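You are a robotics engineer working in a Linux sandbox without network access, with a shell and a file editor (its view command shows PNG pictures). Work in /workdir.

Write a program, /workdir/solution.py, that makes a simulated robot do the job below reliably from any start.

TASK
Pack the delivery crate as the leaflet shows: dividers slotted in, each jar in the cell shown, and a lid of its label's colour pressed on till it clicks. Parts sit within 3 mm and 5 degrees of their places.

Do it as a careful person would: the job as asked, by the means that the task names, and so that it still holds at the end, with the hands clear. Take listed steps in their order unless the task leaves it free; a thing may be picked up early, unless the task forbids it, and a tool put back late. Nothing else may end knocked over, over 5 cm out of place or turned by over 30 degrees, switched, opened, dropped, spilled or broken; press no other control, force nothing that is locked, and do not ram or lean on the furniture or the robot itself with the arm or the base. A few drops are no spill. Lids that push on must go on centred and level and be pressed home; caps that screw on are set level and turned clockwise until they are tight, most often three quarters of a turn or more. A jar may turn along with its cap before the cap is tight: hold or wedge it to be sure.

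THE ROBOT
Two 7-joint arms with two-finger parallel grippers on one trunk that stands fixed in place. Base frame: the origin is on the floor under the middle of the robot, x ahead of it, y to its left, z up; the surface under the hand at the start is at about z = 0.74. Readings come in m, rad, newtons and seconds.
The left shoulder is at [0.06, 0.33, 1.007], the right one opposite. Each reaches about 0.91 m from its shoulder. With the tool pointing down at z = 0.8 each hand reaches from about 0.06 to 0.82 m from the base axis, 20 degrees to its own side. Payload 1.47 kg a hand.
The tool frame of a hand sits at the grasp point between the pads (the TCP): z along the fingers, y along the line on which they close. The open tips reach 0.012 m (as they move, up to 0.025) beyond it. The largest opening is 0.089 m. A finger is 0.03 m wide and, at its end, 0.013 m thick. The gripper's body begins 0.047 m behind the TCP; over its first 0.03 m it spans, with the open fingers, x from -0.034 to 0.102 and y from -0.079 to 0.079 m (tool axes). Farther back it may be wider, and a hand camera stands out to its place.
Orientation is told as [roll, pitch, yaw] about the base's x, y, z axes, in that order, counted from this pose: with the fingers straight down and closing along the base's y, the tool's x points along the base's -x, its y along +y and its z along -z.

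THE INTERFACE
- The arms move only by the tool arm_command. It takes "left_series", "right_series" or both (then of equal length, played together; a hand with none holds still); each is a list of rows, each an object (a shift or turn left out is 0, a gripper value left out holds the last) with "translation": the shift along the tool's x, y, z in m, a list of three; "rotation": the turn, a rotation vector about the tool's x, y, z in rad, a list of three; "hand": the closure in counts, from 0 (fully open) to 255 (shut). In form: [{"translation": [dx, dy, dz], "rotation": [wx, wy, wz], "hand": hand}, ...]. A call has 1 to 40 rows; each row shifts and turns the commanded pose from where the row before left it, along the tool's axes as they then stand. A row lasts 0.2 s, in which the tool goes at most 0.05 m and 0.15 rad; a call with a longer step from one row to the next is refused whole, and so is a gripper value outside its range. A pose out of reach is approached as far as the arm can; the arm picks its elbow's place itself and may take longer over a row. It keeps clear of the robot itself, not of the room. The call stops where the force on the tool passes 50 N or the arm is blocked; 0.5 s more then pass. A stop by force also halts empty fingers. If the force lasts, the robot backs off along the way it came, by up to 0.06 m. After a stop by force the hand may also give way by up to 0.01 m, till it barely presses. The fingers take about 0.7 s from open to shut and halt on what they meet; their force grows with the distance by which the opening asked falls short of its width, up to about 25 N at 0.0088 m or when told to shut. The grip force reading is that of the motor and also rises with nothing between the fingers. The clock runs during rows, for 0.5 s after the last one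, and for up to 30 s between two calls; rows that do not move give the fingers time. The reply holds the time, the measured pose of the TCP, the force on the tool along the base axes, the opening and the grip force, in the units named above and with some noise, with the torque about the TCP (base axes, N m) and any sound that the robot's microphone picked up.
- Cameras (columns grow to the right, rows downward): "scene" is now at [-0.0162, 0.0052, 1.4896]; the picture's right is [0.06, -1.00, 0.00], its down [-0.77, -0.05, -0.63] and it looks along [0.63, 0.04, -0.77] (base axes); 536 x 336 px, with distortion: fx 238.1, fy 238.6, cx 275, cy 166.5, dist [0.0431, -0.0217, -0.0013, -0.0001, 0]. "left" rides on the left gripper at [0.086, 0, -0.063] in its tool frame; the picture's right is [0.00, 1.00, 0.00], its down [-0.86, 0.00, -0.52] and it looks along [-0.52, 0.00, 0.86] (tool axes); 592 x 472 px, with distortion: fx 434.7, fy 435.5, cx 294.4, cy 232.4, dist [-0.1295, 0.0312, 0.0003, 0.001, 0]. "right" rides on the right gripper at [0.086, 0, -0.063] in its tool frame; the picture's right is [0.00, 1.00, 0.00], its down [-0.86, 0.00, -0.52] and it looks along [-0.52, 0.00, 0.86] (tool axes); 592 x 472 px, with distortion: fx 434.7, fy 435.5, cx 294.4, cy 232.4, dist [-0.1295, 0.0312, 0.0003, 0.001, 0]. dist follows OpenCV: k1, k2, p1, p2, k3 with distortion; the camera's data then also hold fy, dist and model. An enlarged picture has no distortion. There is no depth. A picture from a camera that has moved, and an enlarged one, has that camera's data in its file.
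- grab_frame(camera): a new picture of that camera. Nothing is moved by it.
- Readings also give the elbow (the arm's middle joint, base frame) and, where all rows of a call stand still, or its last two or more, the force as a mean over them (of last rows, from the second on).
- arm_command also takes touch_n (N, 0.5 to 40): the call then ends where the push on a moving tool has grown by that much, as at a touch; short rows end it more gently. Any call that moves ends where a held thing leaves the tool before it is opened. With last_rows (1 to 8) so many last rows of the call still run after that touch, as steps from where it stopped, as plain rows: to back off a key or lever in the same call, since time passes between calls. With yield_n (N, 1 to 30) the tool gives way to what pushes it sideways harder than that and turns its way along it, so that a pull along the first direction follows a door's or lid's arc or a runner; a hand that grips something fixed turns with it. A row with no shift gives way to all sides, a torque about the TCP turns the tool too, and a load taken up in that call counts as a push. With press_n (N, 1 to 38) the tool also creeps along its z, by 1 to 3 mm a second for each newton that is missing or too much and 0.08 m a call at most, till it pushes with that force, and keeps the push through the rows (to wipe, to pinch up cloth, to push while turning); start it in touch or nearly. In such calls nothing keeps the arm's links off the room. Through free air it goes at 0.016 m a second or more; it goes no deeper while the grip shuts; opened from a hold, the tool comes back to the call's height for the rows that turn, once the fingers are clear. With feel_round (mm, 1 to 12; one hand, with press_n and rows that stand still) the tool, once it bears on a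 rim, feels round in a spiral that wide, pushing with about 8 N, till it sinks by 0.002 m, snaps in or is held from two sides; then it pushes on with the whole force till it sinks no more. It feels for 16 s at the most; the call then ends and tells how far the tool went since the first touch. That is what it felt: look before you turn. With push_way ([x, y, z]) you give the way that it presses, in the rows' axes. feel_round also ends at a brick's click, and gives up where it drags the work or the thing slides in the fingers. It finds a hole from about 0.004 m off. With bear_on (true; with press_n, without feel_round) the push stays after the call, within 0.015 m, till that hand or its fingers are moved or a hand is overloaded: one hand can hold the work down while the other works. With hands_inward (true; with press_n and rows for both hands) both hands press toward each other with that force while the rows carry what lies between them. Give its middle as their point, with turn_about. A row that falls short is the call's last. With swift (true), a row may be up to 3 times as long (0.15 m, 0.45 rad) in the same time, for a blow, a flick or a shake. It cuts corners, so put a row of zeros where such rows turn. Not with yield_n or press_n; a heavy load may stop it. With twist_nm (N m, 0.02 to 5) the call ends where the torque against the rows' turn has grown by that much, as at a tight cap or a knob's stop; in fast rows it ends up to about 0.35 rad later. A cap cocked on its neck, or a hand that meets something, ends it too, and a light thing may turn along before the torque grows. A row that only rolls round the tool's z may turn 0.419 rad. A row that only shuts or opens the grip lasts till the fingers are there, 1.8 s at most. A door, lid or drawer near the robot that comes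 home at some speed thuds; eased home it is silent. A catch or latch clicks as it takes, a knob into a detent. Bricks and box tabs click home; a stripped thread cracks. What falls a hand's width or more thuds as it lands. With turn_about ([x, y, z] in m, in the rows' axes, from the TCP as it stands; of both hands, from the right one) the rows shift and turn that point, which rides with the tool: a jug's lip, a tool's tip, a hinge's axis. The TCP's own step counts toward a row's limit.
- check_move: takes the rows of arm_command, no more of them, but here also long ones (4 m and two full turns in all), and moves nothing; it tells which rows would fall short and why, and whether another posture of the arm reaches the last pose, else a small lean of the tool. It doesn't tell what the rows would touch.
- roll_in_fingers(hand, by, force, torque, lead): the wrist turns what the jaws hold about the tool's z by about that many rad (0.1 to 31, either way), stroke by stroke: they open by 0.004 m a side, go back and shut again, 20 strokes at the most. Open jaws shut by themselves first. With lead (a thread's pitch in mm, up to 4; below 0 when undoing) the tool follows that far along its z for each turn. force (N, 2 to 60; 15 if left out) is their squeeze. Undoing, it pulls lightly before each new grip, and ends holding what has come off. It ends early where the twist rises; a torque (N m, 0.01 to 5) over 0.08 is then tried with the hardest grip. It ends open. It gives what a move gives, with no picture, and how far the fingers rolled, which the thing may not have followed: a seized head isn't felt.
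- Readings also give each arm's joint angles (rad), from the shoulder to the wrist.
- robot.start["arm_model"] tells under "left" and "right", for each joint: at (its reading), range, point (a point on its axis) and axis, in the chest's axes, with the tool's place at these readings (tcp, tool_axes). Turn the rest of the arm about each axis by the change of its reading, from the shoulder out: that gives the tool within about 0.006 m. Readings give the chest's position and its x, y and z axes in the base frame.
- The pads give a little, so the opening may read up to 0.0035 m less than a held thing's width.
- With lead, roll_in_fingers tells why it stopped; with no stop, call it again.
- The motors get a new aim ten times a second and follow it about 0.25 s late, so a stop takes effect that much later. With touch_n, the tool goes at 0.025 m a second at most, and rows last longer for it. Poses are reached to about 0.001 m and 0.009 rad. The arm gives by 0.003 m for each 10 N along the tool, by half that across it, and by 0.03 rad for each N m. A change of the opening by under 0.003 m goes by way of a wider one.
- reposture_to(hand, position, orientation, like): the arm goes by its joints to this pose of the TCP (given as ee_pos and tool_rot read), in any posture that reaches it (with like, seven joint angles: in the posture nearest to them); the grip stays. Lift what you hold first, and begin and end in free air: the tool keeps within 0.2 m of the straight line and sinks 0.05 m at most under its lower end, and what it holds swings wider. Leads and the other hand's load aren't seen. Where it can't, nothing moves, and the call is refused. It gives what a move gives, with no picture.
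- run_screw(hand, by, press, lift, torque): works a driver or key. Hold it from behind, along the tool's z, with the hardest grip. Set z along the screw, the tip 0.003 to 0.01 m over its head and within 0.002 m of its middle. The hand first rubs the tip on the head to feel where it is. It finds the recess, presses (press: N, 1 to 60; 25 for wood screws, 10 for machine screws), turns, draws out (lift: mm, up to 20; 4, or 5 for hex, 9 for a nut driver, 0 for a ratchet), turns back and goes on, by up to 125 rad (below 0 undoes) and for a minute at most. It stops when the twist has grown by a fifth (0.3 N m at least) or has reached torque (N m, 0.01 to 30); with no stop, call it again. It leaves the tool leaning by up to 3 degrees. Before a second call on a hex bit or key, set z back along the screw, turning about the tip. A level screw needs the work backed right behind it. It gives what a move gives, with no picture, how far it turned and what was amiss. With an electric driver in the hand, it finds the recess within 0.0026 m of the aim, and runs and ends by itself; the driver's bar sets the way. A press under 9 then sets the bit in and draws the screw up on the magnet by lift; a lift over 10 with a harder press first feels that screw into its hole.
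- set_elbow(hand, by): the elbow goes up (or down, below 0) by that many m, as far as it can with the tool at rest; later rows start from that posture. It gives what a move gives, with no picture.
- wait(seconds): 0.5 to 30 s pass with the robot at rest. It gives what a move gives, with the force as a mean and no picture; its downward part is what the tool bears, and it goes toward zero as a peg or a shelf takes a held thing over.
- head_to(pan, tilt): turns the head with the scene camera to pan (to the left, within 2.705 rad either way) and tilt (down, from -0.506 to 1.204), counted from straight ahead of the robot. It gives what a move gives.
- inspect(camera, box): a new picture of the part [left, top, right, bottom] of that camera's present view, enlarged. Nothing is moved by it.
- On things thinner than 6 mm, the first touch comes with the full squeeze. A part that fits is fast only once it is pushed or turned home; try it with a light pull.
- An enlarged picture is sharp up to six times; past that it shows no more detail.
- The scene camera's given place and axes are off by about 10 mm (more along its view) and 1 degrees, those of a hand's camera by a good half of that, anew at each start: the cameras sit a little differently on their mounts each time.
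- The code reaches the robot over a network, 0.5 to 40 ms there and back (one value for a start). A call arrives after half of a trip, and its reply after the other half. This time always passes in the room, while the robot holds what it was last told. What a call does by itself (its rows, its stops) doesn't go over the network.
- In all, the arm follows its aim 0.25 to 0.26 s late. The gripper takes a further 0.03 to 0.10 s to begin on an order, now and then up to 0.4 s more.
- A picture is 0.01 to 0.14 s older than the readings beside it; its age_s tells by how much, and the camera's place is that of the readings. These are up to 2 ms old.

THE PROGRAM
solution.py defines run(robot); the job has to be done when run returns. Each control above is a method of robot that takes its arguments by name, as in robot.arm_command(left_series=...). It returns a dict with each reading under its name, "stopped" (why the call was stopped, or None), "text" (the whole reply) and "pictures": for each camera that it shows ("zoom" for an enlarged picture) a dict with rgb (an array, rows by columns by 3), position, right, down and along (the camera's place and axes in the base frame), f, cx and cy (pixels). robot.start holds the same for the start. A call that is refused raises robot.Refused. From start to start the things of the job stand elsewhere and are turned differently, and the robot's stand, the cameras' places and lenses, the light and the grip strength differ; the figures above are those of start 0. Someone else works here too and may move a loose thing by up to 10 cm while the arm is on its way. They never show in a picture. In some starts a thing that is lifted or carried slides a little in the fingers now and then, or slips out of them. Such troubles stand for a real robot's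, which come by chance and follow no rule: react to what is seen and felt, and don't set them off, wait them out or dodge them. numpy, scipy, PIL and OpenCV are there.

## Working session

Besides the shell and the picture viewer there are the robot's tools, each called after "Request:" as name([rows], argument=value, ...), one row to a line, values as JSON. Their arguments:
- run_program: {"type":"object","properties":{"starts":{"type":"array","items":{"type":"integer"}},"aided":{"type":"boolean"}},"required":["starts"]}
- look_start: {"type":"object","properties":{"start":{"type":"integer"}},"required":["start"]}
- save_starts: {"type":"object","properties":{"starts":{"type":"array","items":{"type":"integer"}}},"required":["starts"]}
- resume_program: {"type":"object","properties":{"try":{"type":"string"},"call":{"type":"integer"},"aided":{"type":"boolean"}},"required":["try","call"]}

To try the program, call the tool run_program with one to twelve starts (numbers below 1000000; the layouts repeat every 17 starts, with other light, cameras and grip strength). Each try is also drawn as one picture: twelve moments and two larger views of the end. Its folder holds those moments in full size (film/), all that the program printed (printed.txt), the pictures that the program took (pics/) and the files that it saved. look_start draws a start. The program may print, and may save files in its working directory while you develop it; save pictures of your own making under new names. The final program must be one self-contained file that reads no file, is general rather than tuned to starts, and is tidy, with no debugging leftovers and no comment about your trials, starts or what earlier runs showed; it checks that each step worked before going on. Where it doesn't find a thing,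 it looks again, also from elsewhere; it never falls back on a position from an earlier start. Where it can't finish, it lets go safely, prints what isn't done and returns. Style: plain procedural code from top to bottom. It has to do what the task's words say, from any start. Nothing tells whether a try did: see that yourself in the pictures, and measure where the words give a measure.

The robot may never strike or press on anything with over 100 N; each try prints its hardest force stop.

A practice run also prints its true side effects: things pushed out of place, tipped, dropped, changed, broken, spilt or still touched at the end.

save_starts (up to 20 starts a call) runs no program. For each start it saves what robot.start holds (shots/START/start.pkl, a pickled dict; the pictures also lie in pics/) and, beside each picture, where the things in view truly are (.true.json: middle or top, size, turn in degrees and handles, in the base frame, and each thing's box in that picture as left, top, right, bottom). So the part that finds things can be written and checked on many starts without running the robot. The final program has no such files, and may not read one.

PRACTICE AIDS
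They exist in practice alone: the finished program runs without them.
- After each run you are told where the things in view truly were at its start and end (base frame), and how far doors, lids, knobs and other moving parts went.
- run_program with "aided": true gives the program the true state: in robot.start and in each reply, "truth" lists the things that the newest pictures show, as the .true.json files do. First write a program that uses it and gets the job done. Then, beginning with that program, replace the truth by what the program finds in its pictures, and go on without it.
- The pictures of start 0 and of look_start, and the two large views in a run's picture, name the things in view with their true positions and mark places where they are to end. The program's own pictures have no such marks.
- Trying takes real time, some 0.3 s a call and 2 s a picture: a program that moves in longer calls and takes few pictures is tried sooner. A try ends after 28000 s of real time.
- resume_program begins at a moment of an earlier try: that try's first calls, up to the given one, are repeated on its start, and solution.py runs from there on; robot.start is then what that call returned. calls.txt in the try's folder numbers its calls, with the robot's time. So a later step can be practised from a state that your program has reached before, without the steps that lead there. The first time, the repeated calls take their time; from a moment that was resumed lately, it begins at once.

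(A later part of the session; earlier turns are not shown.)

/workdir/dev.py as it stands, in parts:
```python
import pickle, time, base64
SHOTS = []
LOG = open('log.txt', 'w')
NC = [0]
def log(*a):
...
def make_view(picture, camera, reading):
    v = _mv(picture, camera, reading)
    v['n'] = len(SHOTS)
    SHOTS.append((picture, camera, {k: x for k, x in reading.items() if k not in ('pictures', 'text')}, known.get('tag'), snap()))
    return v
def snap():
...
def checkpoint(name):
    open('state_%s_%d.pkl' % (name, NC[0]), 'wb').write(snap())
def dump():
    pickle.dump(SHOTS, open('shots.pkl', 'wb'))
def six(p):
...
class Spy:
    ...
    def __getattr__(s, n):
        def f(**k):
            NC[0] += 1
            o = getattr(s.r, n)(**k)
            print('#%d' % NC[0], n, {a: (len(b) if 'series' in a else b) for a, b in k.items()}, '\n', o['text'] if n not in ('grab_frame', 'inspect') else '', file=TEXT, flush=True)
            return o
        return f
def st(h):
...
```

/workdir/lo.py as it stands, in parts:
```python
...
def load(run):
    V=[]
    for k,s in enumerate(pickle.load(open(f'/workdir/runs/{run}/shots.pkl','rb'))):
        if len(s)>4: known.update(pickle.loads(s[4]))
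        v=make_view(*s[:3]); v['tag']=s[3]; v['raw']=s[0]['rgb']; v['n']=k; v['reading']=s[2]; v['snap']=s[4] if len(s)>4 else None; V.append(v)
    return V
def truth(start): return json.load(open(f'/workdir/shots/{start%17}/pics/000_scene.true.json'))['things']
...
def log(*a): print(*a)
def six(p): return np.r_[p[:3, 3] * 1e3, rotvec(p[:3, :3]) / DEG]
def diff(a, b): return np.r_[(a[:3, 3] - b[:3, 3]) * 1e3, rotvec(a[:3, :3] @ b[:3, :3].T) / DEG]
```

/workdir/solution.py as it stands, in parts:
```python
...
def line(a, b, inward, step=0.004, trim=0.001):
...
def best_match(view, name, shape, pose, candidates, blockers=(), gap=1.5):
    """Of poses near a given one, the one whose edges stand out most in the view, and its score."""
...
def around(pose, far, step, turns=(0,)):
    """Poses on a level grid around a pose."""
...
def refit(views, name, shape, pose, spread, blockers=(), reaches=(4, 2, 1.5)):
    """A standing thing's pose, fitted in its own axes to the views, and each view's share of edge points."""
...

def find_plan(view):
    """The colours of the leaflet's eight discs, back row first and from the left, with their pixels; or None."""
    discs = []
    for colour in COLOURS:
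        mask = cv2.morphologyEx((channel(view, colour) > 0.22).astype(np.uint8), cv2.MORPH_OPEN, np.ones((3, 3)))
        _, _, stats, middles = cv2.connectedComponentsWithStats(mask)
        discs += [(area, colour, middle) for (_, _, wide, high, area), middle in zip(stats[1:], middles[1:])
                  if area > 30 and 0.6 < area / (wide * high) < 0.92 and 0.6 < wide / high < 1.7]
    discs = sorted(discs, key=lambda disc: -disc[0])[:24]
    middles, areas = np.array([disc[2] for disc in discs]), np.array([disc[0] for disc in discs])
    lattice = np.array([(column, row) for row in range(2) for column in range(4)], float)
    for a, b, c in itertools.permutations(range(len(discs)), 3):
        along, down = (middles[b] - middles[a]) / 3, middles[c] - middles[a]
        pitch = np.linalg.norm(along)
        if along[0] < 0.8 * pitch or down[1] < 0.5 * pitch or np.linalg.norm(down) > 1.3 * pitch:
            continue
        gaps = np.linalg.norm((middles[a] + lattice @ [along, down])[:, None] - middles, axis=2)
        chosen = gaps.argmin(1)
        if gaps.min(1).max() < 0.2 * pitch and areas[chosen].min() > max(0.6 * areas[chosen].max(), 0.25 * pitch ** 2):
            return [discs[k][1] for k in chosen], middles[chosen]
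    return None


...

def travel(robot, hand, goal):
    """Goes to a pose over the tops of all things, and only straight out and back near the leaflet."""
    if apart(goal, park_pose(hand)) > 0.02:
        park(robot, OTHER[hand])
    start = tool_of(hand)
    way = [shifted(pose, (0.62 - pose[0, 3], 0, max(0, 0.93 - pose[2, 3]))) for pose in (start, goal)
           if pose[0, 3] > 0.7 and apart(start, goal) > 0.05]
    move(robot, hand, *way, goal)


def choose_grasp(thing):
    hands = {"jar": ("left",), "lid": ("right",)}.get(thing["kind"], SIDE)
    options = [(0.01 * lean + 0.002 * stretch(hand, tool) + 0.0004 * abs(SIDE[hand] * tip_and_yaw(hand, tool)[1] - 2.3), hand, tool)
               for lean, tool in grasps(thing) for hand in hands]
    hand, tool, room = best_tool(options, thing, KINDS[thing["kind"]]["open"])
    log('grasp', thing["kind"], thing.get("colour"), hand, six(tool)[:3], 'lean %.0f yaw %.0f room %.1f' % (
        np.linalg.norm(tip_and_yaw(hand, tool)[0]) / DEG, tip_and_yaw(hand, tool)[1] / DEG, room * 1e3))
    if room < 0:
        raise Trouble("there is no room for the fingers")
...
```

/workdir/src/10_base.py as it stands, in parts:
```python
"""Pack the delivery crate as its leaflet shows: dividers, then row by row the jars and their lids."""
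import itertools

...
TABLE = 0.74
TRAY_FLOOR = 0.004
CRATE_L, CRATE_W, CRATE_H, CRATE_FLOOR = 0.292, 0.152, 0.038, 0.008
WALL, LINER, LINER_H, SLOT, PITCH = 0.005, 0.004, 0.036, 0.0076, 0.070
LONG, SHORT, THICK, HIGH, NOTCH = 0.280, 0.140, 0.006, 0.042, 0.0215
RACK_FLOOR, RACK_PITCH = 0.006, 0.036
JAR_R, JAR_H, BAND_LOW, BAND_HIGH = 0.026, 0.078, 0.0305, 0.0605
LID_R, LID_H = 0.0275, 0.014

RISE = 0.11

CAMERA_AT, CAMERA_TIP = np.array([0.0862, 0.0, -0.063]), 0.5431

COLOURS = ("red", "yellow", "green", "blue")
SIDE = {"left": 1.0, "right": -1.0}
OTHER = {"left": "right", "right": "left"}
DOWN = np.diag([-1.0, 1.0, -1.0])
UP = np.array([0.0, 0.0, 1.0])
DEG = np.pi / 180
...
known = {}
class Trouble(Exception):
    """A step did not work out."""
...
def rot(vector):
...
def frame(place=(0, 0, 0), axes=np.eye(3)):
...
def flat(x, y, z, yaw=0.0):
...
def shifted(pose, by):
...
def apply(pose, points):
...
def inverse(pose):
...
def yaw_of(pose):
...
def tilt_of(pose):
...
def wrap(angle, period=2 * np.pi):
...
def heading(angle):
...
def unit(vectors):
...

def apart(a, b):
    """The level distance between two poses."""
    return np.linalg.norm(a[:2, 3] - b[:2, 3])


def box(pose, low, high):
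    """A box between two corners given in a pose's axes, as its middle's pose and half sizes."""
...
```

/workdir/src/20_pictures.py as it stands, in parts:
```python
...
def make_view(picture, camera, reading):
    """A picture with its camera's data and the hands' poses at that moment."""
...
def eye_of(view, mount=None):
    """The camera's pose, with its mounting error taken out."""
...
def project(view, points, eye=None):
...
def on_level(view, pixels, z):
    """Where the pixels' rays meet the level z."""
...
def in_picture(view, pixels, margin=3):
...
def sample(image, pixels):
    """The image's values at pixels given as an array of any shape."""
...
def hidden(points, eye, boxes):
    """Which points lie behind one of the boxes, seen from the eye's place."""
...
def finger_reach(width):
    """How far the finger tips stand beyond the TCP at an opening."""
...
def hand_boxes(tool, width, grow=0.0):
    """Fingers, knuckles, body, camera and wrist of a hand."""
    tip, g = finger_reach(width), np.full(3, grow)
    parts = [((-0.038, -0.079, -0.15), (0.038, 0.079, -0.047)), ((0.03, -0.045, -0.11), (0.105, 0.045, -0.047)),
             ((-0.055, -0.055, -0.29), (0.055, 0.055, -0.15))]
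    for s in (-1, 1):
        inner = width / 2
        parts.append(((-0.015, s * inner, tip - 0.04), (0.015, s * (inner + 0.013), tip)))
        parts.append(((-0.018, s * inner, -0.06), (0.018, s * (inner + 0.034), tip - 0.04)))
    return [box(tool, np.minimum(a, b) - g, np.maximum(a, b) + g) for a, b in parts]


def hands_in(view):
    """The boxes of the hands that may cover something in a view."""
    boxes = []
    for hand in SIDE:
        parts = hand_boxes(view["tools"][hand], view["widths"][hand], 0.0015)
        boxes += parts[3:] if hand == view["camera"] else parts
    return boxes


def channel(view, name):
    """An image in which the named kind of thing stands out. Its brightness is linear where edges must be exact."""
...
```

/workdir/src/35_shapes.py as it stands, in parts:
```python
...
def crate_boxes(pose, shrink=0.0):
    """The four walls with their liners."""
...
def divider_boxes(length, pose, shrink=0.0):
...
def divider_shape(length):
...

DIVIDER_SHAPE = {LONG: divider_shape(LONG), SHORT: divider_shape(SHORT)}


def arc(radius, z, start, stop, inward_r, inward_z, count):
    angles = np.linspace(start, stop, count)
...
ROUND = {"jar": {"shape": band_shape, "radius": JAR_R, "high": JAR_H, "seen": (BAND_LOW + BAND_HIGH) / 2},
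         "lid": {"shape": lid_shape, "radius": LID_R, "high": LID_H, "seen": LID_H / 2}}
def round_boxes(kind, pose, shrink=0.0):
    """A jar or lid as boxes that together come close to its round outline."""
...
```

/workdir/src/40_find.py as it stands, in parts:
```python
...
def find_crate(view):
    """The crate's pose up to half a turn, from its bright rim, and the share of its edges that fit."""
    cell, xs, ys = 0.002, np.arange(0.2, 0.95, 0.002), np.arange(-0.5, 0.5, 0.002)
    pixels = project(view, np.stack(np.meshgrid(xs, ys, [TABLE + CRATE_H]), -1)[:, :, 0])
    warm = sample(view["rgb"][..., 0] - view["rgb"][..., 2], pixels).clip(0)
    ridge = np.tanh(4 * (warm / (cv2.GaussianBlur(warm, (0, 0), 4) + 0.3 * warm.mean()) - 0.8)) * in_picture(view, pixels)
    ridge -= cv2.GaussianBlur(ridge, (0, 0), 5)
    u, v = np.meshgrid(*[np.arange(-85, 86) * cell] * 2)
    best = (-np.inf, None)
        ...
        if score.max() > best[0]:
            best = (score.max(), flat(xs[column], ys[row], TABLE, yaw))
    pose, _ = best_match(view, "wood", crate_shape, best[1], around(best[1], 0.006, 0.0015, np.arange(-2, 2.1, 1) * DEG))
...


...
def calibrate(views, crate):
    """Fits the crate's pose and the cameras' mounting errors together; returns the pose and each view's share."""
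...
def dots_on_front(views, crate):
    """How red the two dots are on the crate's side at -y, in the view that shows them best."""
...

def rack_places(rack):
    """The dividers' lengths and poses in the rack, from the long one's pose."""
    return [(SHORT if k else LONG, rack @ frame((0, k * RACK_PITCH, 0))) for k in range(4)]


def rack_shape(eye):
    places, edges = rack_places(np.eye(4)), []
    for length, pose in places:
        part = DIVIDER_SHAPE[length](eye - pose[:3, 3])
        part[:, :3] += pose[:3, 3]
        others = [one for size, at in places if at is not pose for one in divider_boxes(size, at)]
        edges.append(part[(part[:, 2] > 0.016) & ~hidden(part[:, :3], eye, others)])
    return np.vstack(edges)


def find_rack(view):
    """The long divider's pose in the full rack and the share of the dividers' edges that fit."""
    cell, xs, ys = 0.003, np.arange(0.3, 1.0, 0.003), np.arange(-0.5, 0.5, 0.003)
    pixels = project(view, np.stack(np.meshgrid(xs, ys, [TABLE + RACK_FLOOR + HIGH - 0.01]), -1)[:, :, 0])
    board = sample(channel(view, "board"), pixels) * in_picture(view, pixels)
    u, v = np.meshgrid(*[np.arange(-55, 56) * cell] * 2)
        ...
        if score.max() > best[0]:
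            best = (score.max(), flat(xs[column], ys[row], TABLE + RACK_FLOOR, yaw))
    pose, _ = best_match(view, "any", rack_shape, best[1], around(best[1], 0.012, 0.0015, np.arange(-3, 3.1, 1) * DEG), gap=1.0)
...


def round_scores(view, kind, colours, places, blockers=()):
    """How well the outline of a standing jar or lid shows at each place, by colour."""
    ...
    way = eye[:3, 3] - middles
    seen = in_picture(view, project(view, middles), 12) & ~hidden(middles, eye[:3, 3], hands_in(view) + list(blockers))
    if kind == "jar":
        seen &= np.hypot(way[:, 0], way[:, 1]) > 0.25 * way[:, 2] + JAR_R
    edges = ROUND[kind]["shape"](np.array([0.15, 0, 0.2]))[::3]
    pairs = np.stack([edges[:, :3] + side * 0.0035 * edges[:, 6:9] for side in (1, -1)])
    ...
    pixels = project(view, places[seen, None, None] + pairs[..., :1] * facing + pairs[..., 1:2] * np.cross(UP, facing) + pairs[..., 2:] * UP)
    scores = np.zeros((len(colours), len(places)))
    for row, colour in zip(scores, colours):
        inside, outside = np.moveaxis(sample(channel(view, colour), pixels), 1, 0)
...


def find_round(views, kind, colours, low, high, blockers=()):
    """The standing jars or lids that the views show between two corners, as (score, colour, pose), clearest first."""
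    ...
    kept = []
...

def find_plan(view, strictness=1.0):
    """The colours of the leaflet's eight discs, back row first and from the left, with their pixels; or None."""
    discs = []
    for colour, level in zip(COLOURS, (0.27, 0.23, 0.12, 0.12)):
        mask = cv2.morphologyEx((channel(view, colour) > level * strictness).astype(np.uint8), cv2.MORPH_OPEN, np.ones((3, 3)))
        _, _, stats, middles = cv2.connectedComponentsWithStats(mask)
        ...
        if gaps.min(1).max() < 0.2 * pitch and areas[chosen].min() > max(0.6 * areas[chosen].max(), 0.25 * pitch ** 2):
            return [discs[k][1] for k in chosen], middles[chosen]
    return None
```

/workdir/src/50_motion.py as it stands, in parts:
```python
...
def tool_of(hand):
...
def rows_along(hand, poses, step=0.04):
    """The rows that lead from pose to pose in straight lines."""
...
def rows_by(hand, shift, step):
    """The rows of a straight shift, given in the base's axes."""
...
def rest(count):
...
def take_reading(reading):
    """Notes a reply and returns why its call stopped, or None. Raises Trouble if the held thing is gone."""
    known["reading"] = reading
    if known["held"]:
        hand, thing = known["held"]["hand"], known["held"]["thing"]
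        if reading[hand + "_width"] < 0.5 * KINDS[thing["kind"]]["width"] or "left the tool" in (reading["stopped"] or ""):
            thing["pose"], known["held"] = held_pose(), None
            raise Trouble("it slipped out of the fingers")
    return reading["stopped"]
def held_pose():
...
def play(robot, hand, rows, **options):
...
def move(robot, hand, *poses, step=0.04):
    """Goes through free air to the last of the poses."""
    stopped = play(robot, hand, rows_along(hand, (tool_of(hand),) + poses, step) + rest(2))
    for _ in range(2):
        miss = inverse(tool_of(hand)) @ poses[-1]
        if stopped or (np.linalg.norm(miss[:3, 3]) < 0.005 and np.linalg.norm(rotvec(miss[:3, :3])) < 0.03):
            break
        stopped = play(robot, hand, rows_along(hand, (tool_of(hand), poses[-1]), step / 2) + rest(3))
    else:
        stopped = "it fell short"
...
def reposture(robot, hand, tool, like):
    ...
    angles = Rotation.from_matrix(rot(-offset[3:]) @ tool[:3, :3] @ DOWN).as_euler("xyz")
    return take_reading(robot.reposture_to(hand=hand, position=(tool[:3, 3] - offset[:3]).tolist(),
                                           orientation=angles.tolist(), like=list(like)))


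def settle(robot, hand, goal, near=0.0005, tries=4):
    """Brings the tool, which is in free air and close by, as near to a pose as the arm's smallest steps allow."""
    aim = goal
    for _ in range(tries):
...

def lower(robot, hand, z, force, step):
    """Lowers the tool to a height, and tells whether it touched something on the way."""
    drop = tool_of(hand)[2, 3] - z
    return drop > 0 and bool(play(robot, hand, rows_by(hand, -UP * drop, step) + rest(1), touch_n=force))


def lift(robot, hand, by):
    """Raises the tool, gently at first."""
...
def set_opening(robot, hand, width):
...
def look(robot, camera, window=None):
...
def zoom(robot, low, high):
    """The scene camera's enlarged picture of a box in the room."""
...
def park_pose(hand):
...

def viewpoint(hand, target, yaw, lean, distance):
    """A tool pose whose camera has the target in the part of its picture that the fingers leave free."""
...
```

View /workdir/tmp/a.png

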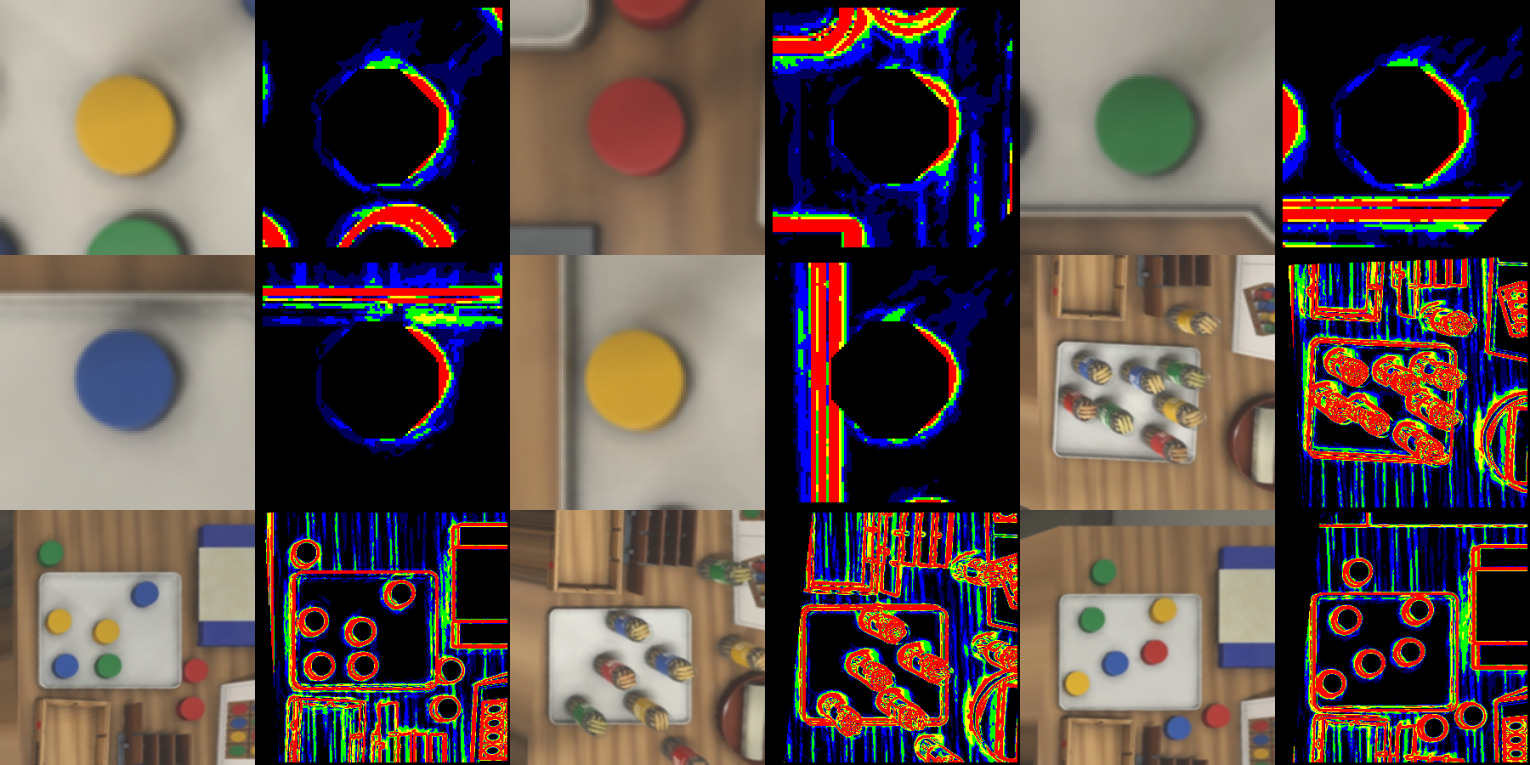

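```bash
cd /workdir && python3 - <<'E'
s=open('src/10_base.py').read()
s=s.replace('''LID_R, LID_H = 0.0275, 0.014

RISE = 0.11

CAMERA_AT, CAMERA_TIP = np.array([0.0862, 0.0, -0.063]), 0.5431
''','''LID_R, LID_H, LID_SEAT = 0.0275, 0.014, 0.067
LEAFLET_W, LEAFLET_H, LEAFLET_LEAN = 0.42, 0.297, 0.51
PLAN_ASIDE, PLAN_UP, PLAN_PITCH = 0.101, 0.042, 0.032

RISE = 0.11  # things are carried this high, over the tops of all others
ROOM = 0.008  # a hand that keeps this far from other things is well clear of them
CAMERA_AT, CAMERA_TIP = np.array([0.0862, 0.0, -0.063]), 0.5431  # a hand camera's place in its tool frame
ELBOW_UP = [-0.67, -0.59, 0.0, 2.34, 0.0, 1.4, -2.24]  # a parked arm's joints, far from their limits
''')
s=s.replace('''def apart(a, b):''','''def upright(pose):
    return flat(*pose[:3, 3], yaw_of(pose))


def level_grid(low, high, cell, z):
    """The points of a level grid between two corners, by row and column."""
    return np.stack(np.meshgrid(np.arange(low[0], high[0], cell), np.arange(low[1], high[1], cell), [z]), -1)[:, :, 0]


def apart(a, b):''')
open('src/10_base.py','w').write(s)

s=open('src/20_pictures.py').read()
s=s.replace('''((-0.055, -0.055, -0.29), (0.055, 0.055, -0.15))]''','''((-0.055, -0.055, -0.29), (0.055, 0.055, -0.15)), ((-0.062, -0.03, -0.16), (-0.03, 0.03, -0.1))]''')
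s=s.replace("boxes += parts[3:] if","boxes += parts[4:] if").replace("Fingers, knuckles, body, camera and wrist of a hand.","Body, camera, wrist, plug, fingers and knuckles of a hand.")
open('src/20_pictures.py','w').write(s)

s=open('src/40_find.py').read()
s=s.replace('''    cell, xs, ys = 0.002, np.arange(0.2, 0.95, 0.002), np.arange(-0.5, 0.5, 0.002)
    pixels = project(view, np.stack(np.meshgrid(xs, ys, [TABLE + CRATE_H]), -1)[:, :, 0])
''','''    cell = 0.002
    grid = level_grid((0.2, -0.5), (0.95, 0.5), cell, TABLE + CRATE_H)
    pixels = project(view, grid)
''').replace("flat(xs[column], ys[row], TABLE, yaw)","flat(*grid[row, column, :2], TABLE, yaw)")
s=s.replace('''    cell, xs, ys = 0.003, np.arange(0.3, 1.0, 0.003), np.arange(-0.5, 0.5, 0.003)
    pixels = project(view, np.stack(np.meshgrid(xs, ys, [TABLE + RACK_FLOOR + HIGH - 0.01]), -1)[:, :, 0])
''','''    cell = 0.003
    grid = level_grid((0.3, -0.5), (1.0, 0.5), cell, TABLE + RACK_FLOOR + HIGH - 0.01)
    pixels = project(view, grid)
''').replace("flat(xs[column], ys[row], TABLE + RACK_FLOOR, yaw)","flat(*grid[row, column, :2], TABLE + RACK_FLOOR, yaw)")
a=s.index('def find_round('); b=s.index('def find_plan(')
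s=s[:a]+'''def find_round(views, kind, z, blockers):
    """The jars or lids that the views show standing at a level, as (score, colour, pose), clearest first."""
    grid = level_grid((0.33, -0.7), (1.03, 0.7), 0.003, z)
    maps = np.max([round_scores(view, kind, grid.reshape(-1, 3), blockers) for view in views], 0).reshape(-1, *grid.shape[:2])
    found = []
    for colour, row, column in np.argwhere((maps == ndimage.maximum_filter(maps, (1, 9, 9))) & (maps > 0.35)):
        found.append((maps[colour, row, column], COLOURS[colour], frame(grid[row, column])))
    kept = []
    for entry in sorted(found, key=lambda entry: -entry[0]):
        if all(apart(entry[2], other[2]) > 0.045 for other in kept):
            kept.append(entry)
    return kept


def find_borders(view, grid, blockers=()):
    """Where on a level grid the view shows a rim or border, and which of the grid it shows at all."""
    pixels = project(view, grid)
    ground = cv2.GaussianBlur(np.log(sample(view["rgb"], pixels) + 0.03), (0, 0), 0.8)
    slope = np.linalg.norm(np.gradient(ground, axis=(0, 1)), axis=(0, 3))
    covered = hidden(grid.reshape(-1, 3), eye_of(view)[:3, 3], hands_in(view) + list(blockers)).reshape(slope.shape)
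    seen = ndimage.binary_erosion(in_picture(view, pixels) & ~covered, iterations=3)
    return seen & (slope > 0.22), seen


'''+s[b:]
s=s.replace("def round_scores(view, kind, colours, places, blockers=()):","def round_scores(view, kind, places, blockers):")
s=s.replace('''    seen = in_picture(view, project(view, middles), 12) & ~hidden(middles, eye[:3, 3], hands_in(view) + list(blockers))
    if kind == "jar":
        seen &= np.hypot(way[:, 0], way[:, 1]) > 0.25 * way[:, 2] + JAR_R
''','''    spots = project(view, middles)
    seen = in_picture(view, spots, 12)
    seen[seen] = sample(channel(view, "colourful"), spots[seen]) > 0
    seen[seen] = ~hidden(middles[seen], eye[:3, 3], hands_in(view) + list(blockers))
    if kind == "jar":
        seen &= np.hypot(way[:, 0], way[:, 1]) > 0.25 * way[:, 2] + JAR_R
''').replace("np.zeros((len(colours), len(places)))","np.zeros((len(COLOURS), len(places)))").replace("zip(scores, colours)","zip(scores, COLOURS)")
s=s.replace('''    seen[seen] = sample(channel(view, "colourful"), spots[seen]) > 0
''','').replace('''    spots = project(view, middles)
    seen = in_picture(view, spots, 12)
''','''    seen = in_picture(view, project(view, middles), 12)
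''')
s=s.replace('def find_plan(view, strictness=1.0):','def find_plan(view):').replace('(0.27, 0.23, 0.12, 0.12)','(0.25, 0.21, 0.11, 0.11)').replace(' * strictness','')
s=s.replace('''with their pixels; or None."""''','''and the leaflet's pose; or None."""''')
s=s.replace('''            return [discs[k][1] for k in chosen], middles[chosen]
    return None
''','''            return [discs[k][1] for k in chosen], leaflet_at(view, middles[chosen])
    return None


def leaflet_at(view, discs):
    """The leaflet's pose, with z up its leaning sheet, from the pixels of its plan's discs."""
    rows = [on_level(view, pixels, TABLE + 0.002 + (PLAN_UP + up * PLAN_PITCH) * np.cos(LEAFLET_LEAN))
            for pixels, up in ((discs[:4], 0.5), (discs[4:], -0.5))]
    along = sum(row[3] - row[0] for row in rows)
    axes = rot(UP * np.arctan2(along[1], along[0])) @ rot((-LEAFLET_LEAN, 0, 0))
    return frame(np.mean(rows, (0, 1)), axes) @ frame((-PLAN_ASIDE, 0, -PLAN_UP))
''')
open('src/40_find.py','w').write(s)
E
cat > src/45_plan.py <<'E'
# ---------------------------------------------------------------- choosing poses for the hands

def rim_points(length, width, z):
    corners = [(-length / 2, -width / 2, z), (length / 2, -width / 2, z), (length / 2, width / 2, z), (-length / 2, width / 2, z)]
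    return np.vstack([line(a, b, UP, 0.005, 0)[:, :3] for a, b in zip(corners, corners[1:] + corners)])


def ring_points(radius, heights):
    return np.vstack([arc(radius, z, 0, 2 * np.pi, 0, 0, 33)[:, :3] for z in heights] + [heights[0] * UP])


# For each kind of thing: points on it that the hands keep clear of. For those that are handled also: its shape
# in pictures, its width in the fingers, their opening round it when taking and when leaving it, the height of
# their tips above its foot, and how far the hand may lean while putting it in place.
KINDS = {
    "long divider": {"points": rim_points(LONG, THICK, HIGH), "shape": divider_shape(LONG), "length": LONG,
                     "width": THICK, "take": 0.022, "leave": 0.016, "tips": 0.016, "lean": 45},
    "short divider": {"points": rim_points(SHORT, THICK, HIGH), "shape": divider_shape(SHORT), "length": SHORT,
                      "width": THICK, "take": 0.022, "leave": 0.016, "tips": 0.018, "lean": 45},
    "jar": {"points": ring_points(JAR_R, (JAR_H, 0.06, 0.04)), "shape": band_shape,
            "width": 2 * JAR_R, "take": 0.064, "leave": 0.061, "tips": 0.048, "lean": 25},
    "lid": {"points": ring_points(LID_R, (LID_H,)), "shape": lid_shape,
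            "width": 2 * LID_R, "take": 0.066, "leave": 0.064, "tips": 0.002, "lean": 35},
    "crate": {"points": np.vstack([rim_points(CRATE_L - inset, CRATE_W - inset, CRATE_H) for inset in (0, 2 * (WALL + LINER))])},
    "leaflet": {"points": np.array([(x, -0.006, z) for x in np.linspace(-0.5, 0.5, 36) * LEAFLET_W
                                    for z in np.linspace(0, LEAFLET_H, 26)])},
}


def obstacles(near, skip):
    points = np.vstack([apply(thing["pose"], KINDS[thing["kind"]]["points"]) for thing in known["things"] if thing is not skip])
    return points[np.linalg.norm(points[:, :2] - near[:2, 3], axis=1) < 0.3]


def clearance(tool, width, points):
    """How far a hand stays from the nearest of the points; below zero if one lies in it."""
    least = 1.0
    for pose, half in hand_boxes(tool, width):
        beyond = np.abs(apply(inverse(pose), points)) - half
        least = np.min(np.linalg.norm(beyond.clip(0), axis=1) + beyond.max(1).clip(None, 0), initial=least)
    return least


def tool_at(place, yaw, lean=0.0):
    """A tool pose. Its camera lies opposite to the yaw's heading; a lean tips the fingers towards the camera."""
    return frame(place, rot(UP * yaw) @ DOWN @ rot((0, lean, 0)))


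def tip_and_yaw(hand, tool):
    """A tool's turn, split into the tipping of its axis and the yaw that the wrist has wound up."""
    axis = np.cross(-UP, tool[:3, 2])
    tip = unit(axis) * np.arctan2(np.linalg.norm(axis), -tool[2, 2])
    middle = SIDE[hand] * 160 * DEG
    return tip, middle + wrap(yaw_of(rot(-tip) @ tool[:3, :3] @ DOWN) - middle)


def stretch(hand, tool):
    """How far the arm's wrist is from its shoulder with the tool at a pose."""
    way = apply(tool, (0, 0, -0.247)) - (0.06, SIDE[hand] * 0.33, 1.007)
    along = way @ tool[:3, 2]
    return np.hypot(along, np.sqrt(way @ way - along ** 2) - 0.076)


def best_tool(hand, options, thing, width, rise=RISE, yaw=None):
    """Of (cost, tool) options, the one that is cheap, clear of other things and in reach, also when raised.

    Returns its merit and the tool; the tool is None if no option will do.
    """
    points, best = obstacles(options[0][1], thing), (-np.inf, None)
    for cost, tool in options:
        wound = tip_and_yaw(hand, tool)[1]
        reach = max(stretch(hand, shifted(tool, UP * up)) for up in (0, rise))
        cost += 0.003 * reach + 0.0004 * abs(wound - (SIDE[hand] * 135 * DEG if yaw is None else yaw))
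        if ROOM - cost > best[0] and 0.25 < reach < 0.638 and abs(SIDE[hand] * wound - 160 * DEG) < 135 * DEG:
            room = clearance(tool, width, points)
            if room > 0.001 and min(room, ROOM) - cost > best[0]:
                best = (min(room, ROOM) - cost, tool)
    return best


def turns_of(thing):
    """The turns about its own z that leave a thing as it is."""
    return np.arange(0, 360, 7.5 if thing["kind"] in ROUND else 180) * DEG


def grasps(thing, pose, lean):
    """The (cost, tool) options that would grip a thing standing at a pose. A finger near a rim or border costs."""
    kind, options = KINDS[thing["kind"]], []
    borders = known["borders"][np.linalg.norm(known["borders"] - pose[:3, 3], axis=1) < 0.07]
    aside = 0.033 if thing["kind"] == "short divider" else -min(0.008, 0.025 * np.sin(lean))
    for turn in turns_of(thing):
        tips = aside * heading(turn) + (kind["tips"] + 0.015 * np.sin(lean)) * UP
        tool = upright(pose) @ tool_at(tips, turn, lean) @ frame(-UP * finger_reach(kind["width"]))
        crowded = max(0, 0.016 - clearance(tool, kind["take"], borders)) if thing["kind"] == "lid" and len(borders) else 0
        options.append((0.008 * lean + 0.5 * crowded, tool))
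    return options


def choose_grasp(thing, goal=None):
    """The merit, hand and tool pose of the best grasp with which the thing can also be put at the goal."""
    kind, best = KINDS[thing["kind"]], (-np.inf, None, None)
    for lean in np.arange(0, 61 if goal is None else kind["lean"] + 1, 5) * DEG:
        taking = grasps(thing, thing["pose"], lean)
        for hand in SIDE:
            merit, tool = best_tool(hand, taking, thing, kind["take"])
            if goal is not None and merit + ROOM > best[0]:
                merit += best_tool(hand, grasps(thing, goal, lean), thing, kind["leave"], goal_rise(goal))[0]
            elif goal is not None:
                continue
            if merit > best[0]:
                best = (merit, hand, tool)
    return best


def goal_rise(goal):
    """How far above a goal the thing for it is carried."""
    return max(TABLE + RISE - goal[2, 3], 0.04)


def choose_placing(goal):
    """The tool pose that sets the held thing at a goal, turned as suits the hand; None if there is none."""
    hand, thing, hold = (known["held"][key] for key in ("hand", "thing", "hold"))
    options = [(0, goal @ flat(0, 0, 0, turn) @ inverse(hold)) for turn in turns_of(thing)]
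    return best_tool(hand, options, thing, KINDS[thing["kind"]]["leave"], goal_rise(goal), tip_and_yaw(hand, tool_of(hand))[1])[1]


def viewpoint(hand, target, yaw, lean, distance):
    """A tool pose whose camera has the target in the part of its picture that the fingers leave free."""
    tool = tool_at((0, 0, 0), SIDE[hand] * yaw * DEG, lean * DEG)
    return shifted(tool, target - apply(tool, CAMERA_AT + distance * np.array([-np.sin(24 * DEG), 0, np.cos(24 * DEG)])))


def choose_viewpoint(hand, thing, yaw):
    """A tool pose from which the hand's camera sees a thing aslant, with as little as may be in the way."""
    target = thing["pose"][:3, 3] + UP * (ROUND[thing["kind"]]["seen"] if thing["kind"] in ROUND else HIGH)
    blockers, options = solids(thing["pose"], thing), []
    for turn, (lean, distance, cost) in itertools.product(range(30, 300, 15), ((-12, 0.25, 0), (0, 0.25, 0.002), (62, 0.31, 0.004))):
        tool = viewpoint(hand, target, turn, lean, distance)
        eye = apply(tool, CAMERA_AT)
        near = target + [JAR_R * heading(np.arctan2(*(eye - target)[1::-1]) + aside) - UP * 0.005 for aside in (-0.9, 0, 0.9)]
        options.append((cost + 0.006 * hidden(near, eye, blockers).mean(), tool))
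    return best_tool(hand, options, None, 0.089, 0, yaw)[1]


E
python3 - <<'E'
s=open('/workdir/src/35_shapes.py').read()
s=s.replace('''DIVIDER_SHAPE = {LONG: divider_shape(LONG), SHORT: divider_shape(SHORT)}


''','')
open('/workdir/src/35_shapes.py','w').write(s)
s=open('/workdir/src/40_find.py').read()
a=s.index('def rack_places('); b=s.index('def find_rack(')
s=s[:a]+'''def rack_places(rack):
    """The dividers' kinds and poses in the rack, from the long one's pose."""
    return [("short divider" if k else "long divider", rack @ frame((0, k * RACK_PITCH, 0))) for k in range(4)]


def rack_shape(eye):
    places, edges = rack_places(np.eye(4)), []
    for kind, pose in places:
        part = KINDS[kind]["shape"](eye - pose[:3, 3])
        part[:, :3] += pose[:3, 3]
        others = [one for other, at in places if at is not pose for one in divider_boxes(KINDS[other]["length"], at)]
        edges.append(part[(part[:, 2] > 0.016) & ~hidden(part[:, :3], eye, others)])
    return np.vstack(edges)


'''+s[b:]
open('/workdir/src/40_find.py','w').write(s)

s=open('/workdir/src/50_motion.py').read()
a=s.index('def viewpoint(')
s=s[:a]+'''def travel(robot, hand, goal):
    """Goes to a pose over the tops of all things, and only straight out and back near the leaflet."""
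    if apart(goal, park_pose(hand)) > 0.02:
        park(robot, OTHER[hand])
    start = tool_of(hand)
    way = [shifted(pose, (0.62 - pose[0, 3], 0, max(0, 0.93 - pose[2, 3]))) for pose in (start, goal) if pose[0, 3] > 0.7]
    move(robot, hand, *way, goal)


def park(robot, hand):
    """Takes a hand out of the other's way and out of the scene camera's view, and keeps its elbow up."""
    if apart(tool_of(hand), park_pose(hand)) > 0.02:
        travel(robot, hand, park_pose(hand))
    if np.abs(np.subtract(known["reading"][hand + "_joint angles"], ELBOW_UP)).max() > 0.8:
        reposture(robot, hand, park_pose(hand), ELBOW_UP)


'''
s=s.replace('''    known["reading"] = reading
    if known["held"]:''','''    known["reading"] = reading
    known["heard"] += str(reading.get("heard", ""))
    if known["held"]:''')
s=s.replace('''            thing["pose"], known["held"] = held_pose(), None
            raise''','''            log('SLIP', thing["kind"], six(held_pose()), st(hand))  #dev
            known["held"] = None
            raise''')
s=s.replace('''        stopped = play(robot, hand, rows_along(hand, (tool_of(hand), poses[-1]), step / 2) + rest(3))
''','''        log('  short', diff(tool_of(hand), poses[-1]), known["reading"][hand + "_joint angles"])  #dev
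        take_reading(robot.set_elbow(hand=hand, by=0.2))
        stopped = play(robot, hand, rows_along(hand, (tool_of(hand), poses[-1]), step / 2) + rest(3))
''').replace('''    for _ in range(2):
        miss = inverse''','''    for _ in range(3):
        miss = inverse''')
s=s.replace('''    return take_reading(robot.reposture_to(hand=hand, position=(tool[:3, 3] - offset[:3]).tolist(),
                                           orientation=angles.tolist(), like=list(like)))
''','''    try:
        take_reading(robot.reposture_to(hand=hand, position=(tool[:3, 3] - offset[:3]).tolist(),
                                        orientation=angles.tolist(), like=list(like)))
    except robot.Refused:
        log('  refused')  #dev
        move(robot, hand, tool)
''')
s=s.replace('''def lower(robot, hand, z, force, step):
    """Lowers the tool to a height, and tells whether it touched something on the way."""
    drop = tool_of(hand)[2, 3] - z
    return drop > 0 and bool(play(robot, hand, rows_by(hand, -UP * drop, step) + rest(1), touch_n=force))
''','''def feel_to(robot, hand, place, force, step):
    """Goes gently to a place, and tells whether it touched something on the way."""
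    return bool(play(robot, hand, rows_by(hand, place - tool_of(hand)[:3, 3], step) + rest(1), touch_n=force))


def lower(robot, hand, z, force, step):
    """Goes gently straight down to a height, and tells whether it touched something on the way."""
    place = tool_of(hand)[:3, 3]
    return place[2] > z and feel_to(robot, hand, np.r_[place[:2], z], force, step)
''')
open('/workdir/src/50_motion.py','w').write(s)
E
cat > src/60_track.py <<'E'
# ---------------------------------------------------------------- keeping track of things
# A thing is a dict with its kind and pose, its colour if it has one, and its place in the crate once it is packed.

def things_of(*kinds):
    return [thing for thing in known["things"] if thing["kind"] in kinds]


def loose(kind, colour):
    return [thing for thing in things_of(kind) if thing.get("colour") == colour and "place" not in thing]


def solids(near, *skip):
    """The boxes of the known things round a pose, which may hide what is there."""
    boxes = []
    for thing in known["things"]:
        kind = thing["kind"]
        pose = held_pose() if known["held"] and known["held"]["thing"] is thing else thing["pose"]
        if any(thing is other for other in skip) or (near is not None and apart(pose, near) > 0.2):
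            continue
        if kind == "leaflet":
            boxes.append(box(pose, (-LEAFLET_W / 2, 0, 0), (LEAFLET_W / 2, 0.002, LEAFLET_H)))
        elif kind == "crate":
            boxes += crate_boxes(pose)
        else:
            boxes += round_boxes(kind, pose) if kind in ROUND else divider_boxes(KINDS[kind]["length"], pose)
    return boxes


def move_crate(pose):
    """Notes the crate's new pose; what is packed goes with it."""
    change = pose @ inverse(known["crate"]["pose"])
    for thing in known["things"]:
        if thing is known["crate"] or "place" in thing:
            thing["pose"] = change @ thing["pose"]


def refit_crate(views):
    """Follows a small shift of the crate; the views must show it about where it was."""
    crate = known["crate"]
    pose, shares = refit(views, "wood", crate_shape, crate["pose"], [0.003, 0.003, 1e-5, 1e-5, 1e-5, 0.02],
                         solids(crate["pose"], crate), (8, 4, 2, 1.5))
    log('  crate', diff(pose, crate["pose"])[[0, 1, 5]], np.array(shares))  #dev
    if max(shares) < 0.6:
        raise Trouble("the crate is not where it was")
    move_crate(pose)


def seek_crate(view):
    """Finds the crate again, wherever it has been moved."""
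    try:
        refit_crate([view])
    except Trouble:
        pose, _ = find_crate(view)
        move_crate(pose @ flat(0, 0, 0, 0 if pose[:3, 0] @ known["crate"]["pose"][:3, 0] > 0 else np.pi))
        log('  CRATE NOW', six(known["crate"]["pose"]))  #dev
        refit_crate([view])


def refit_thing(views, thing, search=0.012):
    """Measures a standing thing; the views must show it about where it was."""
    kind, pose = thing["kind"], thing["pose"]
    name, shape, blockers = thing.get("colour", "any"), KINDS[kind]["shape"], solids(pose, thing)
    if kind in ROUND:
        settled = "place" in thing
        tilt = 0.05 if kind == "lid" and not settled else 1e-4
        spread = [0.004, 0.004, 1e-4 if settled else 0.002, tilt, tilt, 1e-4]
        pose, _ = best_match(views[0], name, shape, pose, around(pose, search, search / 12), blockers, 2.5)
    else:
        spread = [0.002, 0.002, 0.002, 0.003, 0.02, 0.01] if "place" in thing else [0.002, 0.002, 0.0002, 0.003, 0.001, 0.01]
    pose, shares = refit(views, name, shape, pose, spread, blockers, (6, 4, 2, 1.5))
    log('  thing', kind, diff(pose, thing["pose"]), np.array(shares), 'z %.1f' % (pose[2, 3] * 1e3))  #dev
    if max(shares) < (0.3 if kind == "jar" else 0.5):
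        raise Trouble(f"the {kind} is not where it was")
    thing["pose"] = pose


def refit_held(views):
    """Measures how the held thing sits in the fingers, between which it may have slid or swung."""
    held = known["held"]
    thing, tool = held["thing"], tool_of(held["hand"])
    pose = tool @ held["hold"]
    name, shape, blockers = thing.get("colour", "any"), KINDS[thing["kind"]]["shape"], solids(pose, thing)
    spread = [0.003, 0.0003, 0.003, 0.002, 0.03, 0.003]
    best = refit(views, name, shape, pose, spread, blockers, (8, 4, 2, 1.5))
    if min(best[1]) < 0.7:
        steps = np.arange(-0.014, 0.0141, 0.001)
        pads = tool @ frame(UP * 0.012)
        slid = [pads @ frame((x, 0, z), rot((0, turn, 0))) @ inverse(pads) @ pose
                for x in steps for z in steps for turn in np.arange(-20, 21, 2) * DEG]
        start, _ = best_match(views[-1], name, shape, pose, slid, blockers, 2.0)
        other = refit(views, name, shape, start, spread, blockers)
        log('  slid?', six(inverse(pose) @ other[0]), np.array(other[1]), 'against', np.array(best[1]))  #dev
        if np.mean(other[1]) > np.mean(best[1]) + 0.05:
            best = other
    log('  held', six(inverse(pose) @ best[0]), np.array(best[1]))  #dev
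    if max(best[1]) < 0.3:
        raise Trouble(f"the {thing['kind']} cannot be made out in the fingers")
    held["hold"] = inverse(tool) @ best[0]


def misplacement(thing):
    """How far a packed thing is from its place, and by what angle it is tilted or turned."""
    miss = inverse(known["crate"]["pose"] @ thing["place"]) @ thing["pose"]
    turn = 0 if thing["kind"] in ROUND else abs(wrap(yaw_of(miss), np.pi))
    return np.linalg.norm(miss[:3, 3]), max(tilt_of(miss), turn)


def seek_divider(view, thing):
    """Finds a divider again that stands somewhere round its last pose."""
    pose, shape = thing["pose"], KINDS[thing["kind"]]["shape"]
    others = [other for other in things_of("long divider", "short divider") if other is not thing]
    lengthwise = [pose @ frame((x, y, 0)) for x in np.arange(-0.04, 0.04, 0.001) for y in (-0.001, 0, 0.001)]
    for nearby in (lengthwise, around(pose, 0.11, 0.002, np.arange(-6, 7, 3) * DEG)):
        free = [one for one in nearby if all(apart(one, other["pose"]) > 0.02 for other in others)]
        thing["pose"], _ = best_match(view, "any", shape, pose, free or [pose], solids(pose, thing), 1.0)
        try:
            return refit_thing([view], thing)
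        except Trouble:
            thing["pose"] = pose


def note_round(views):
    """Notes the loose jars and lids that the views show, in place of those known before."""
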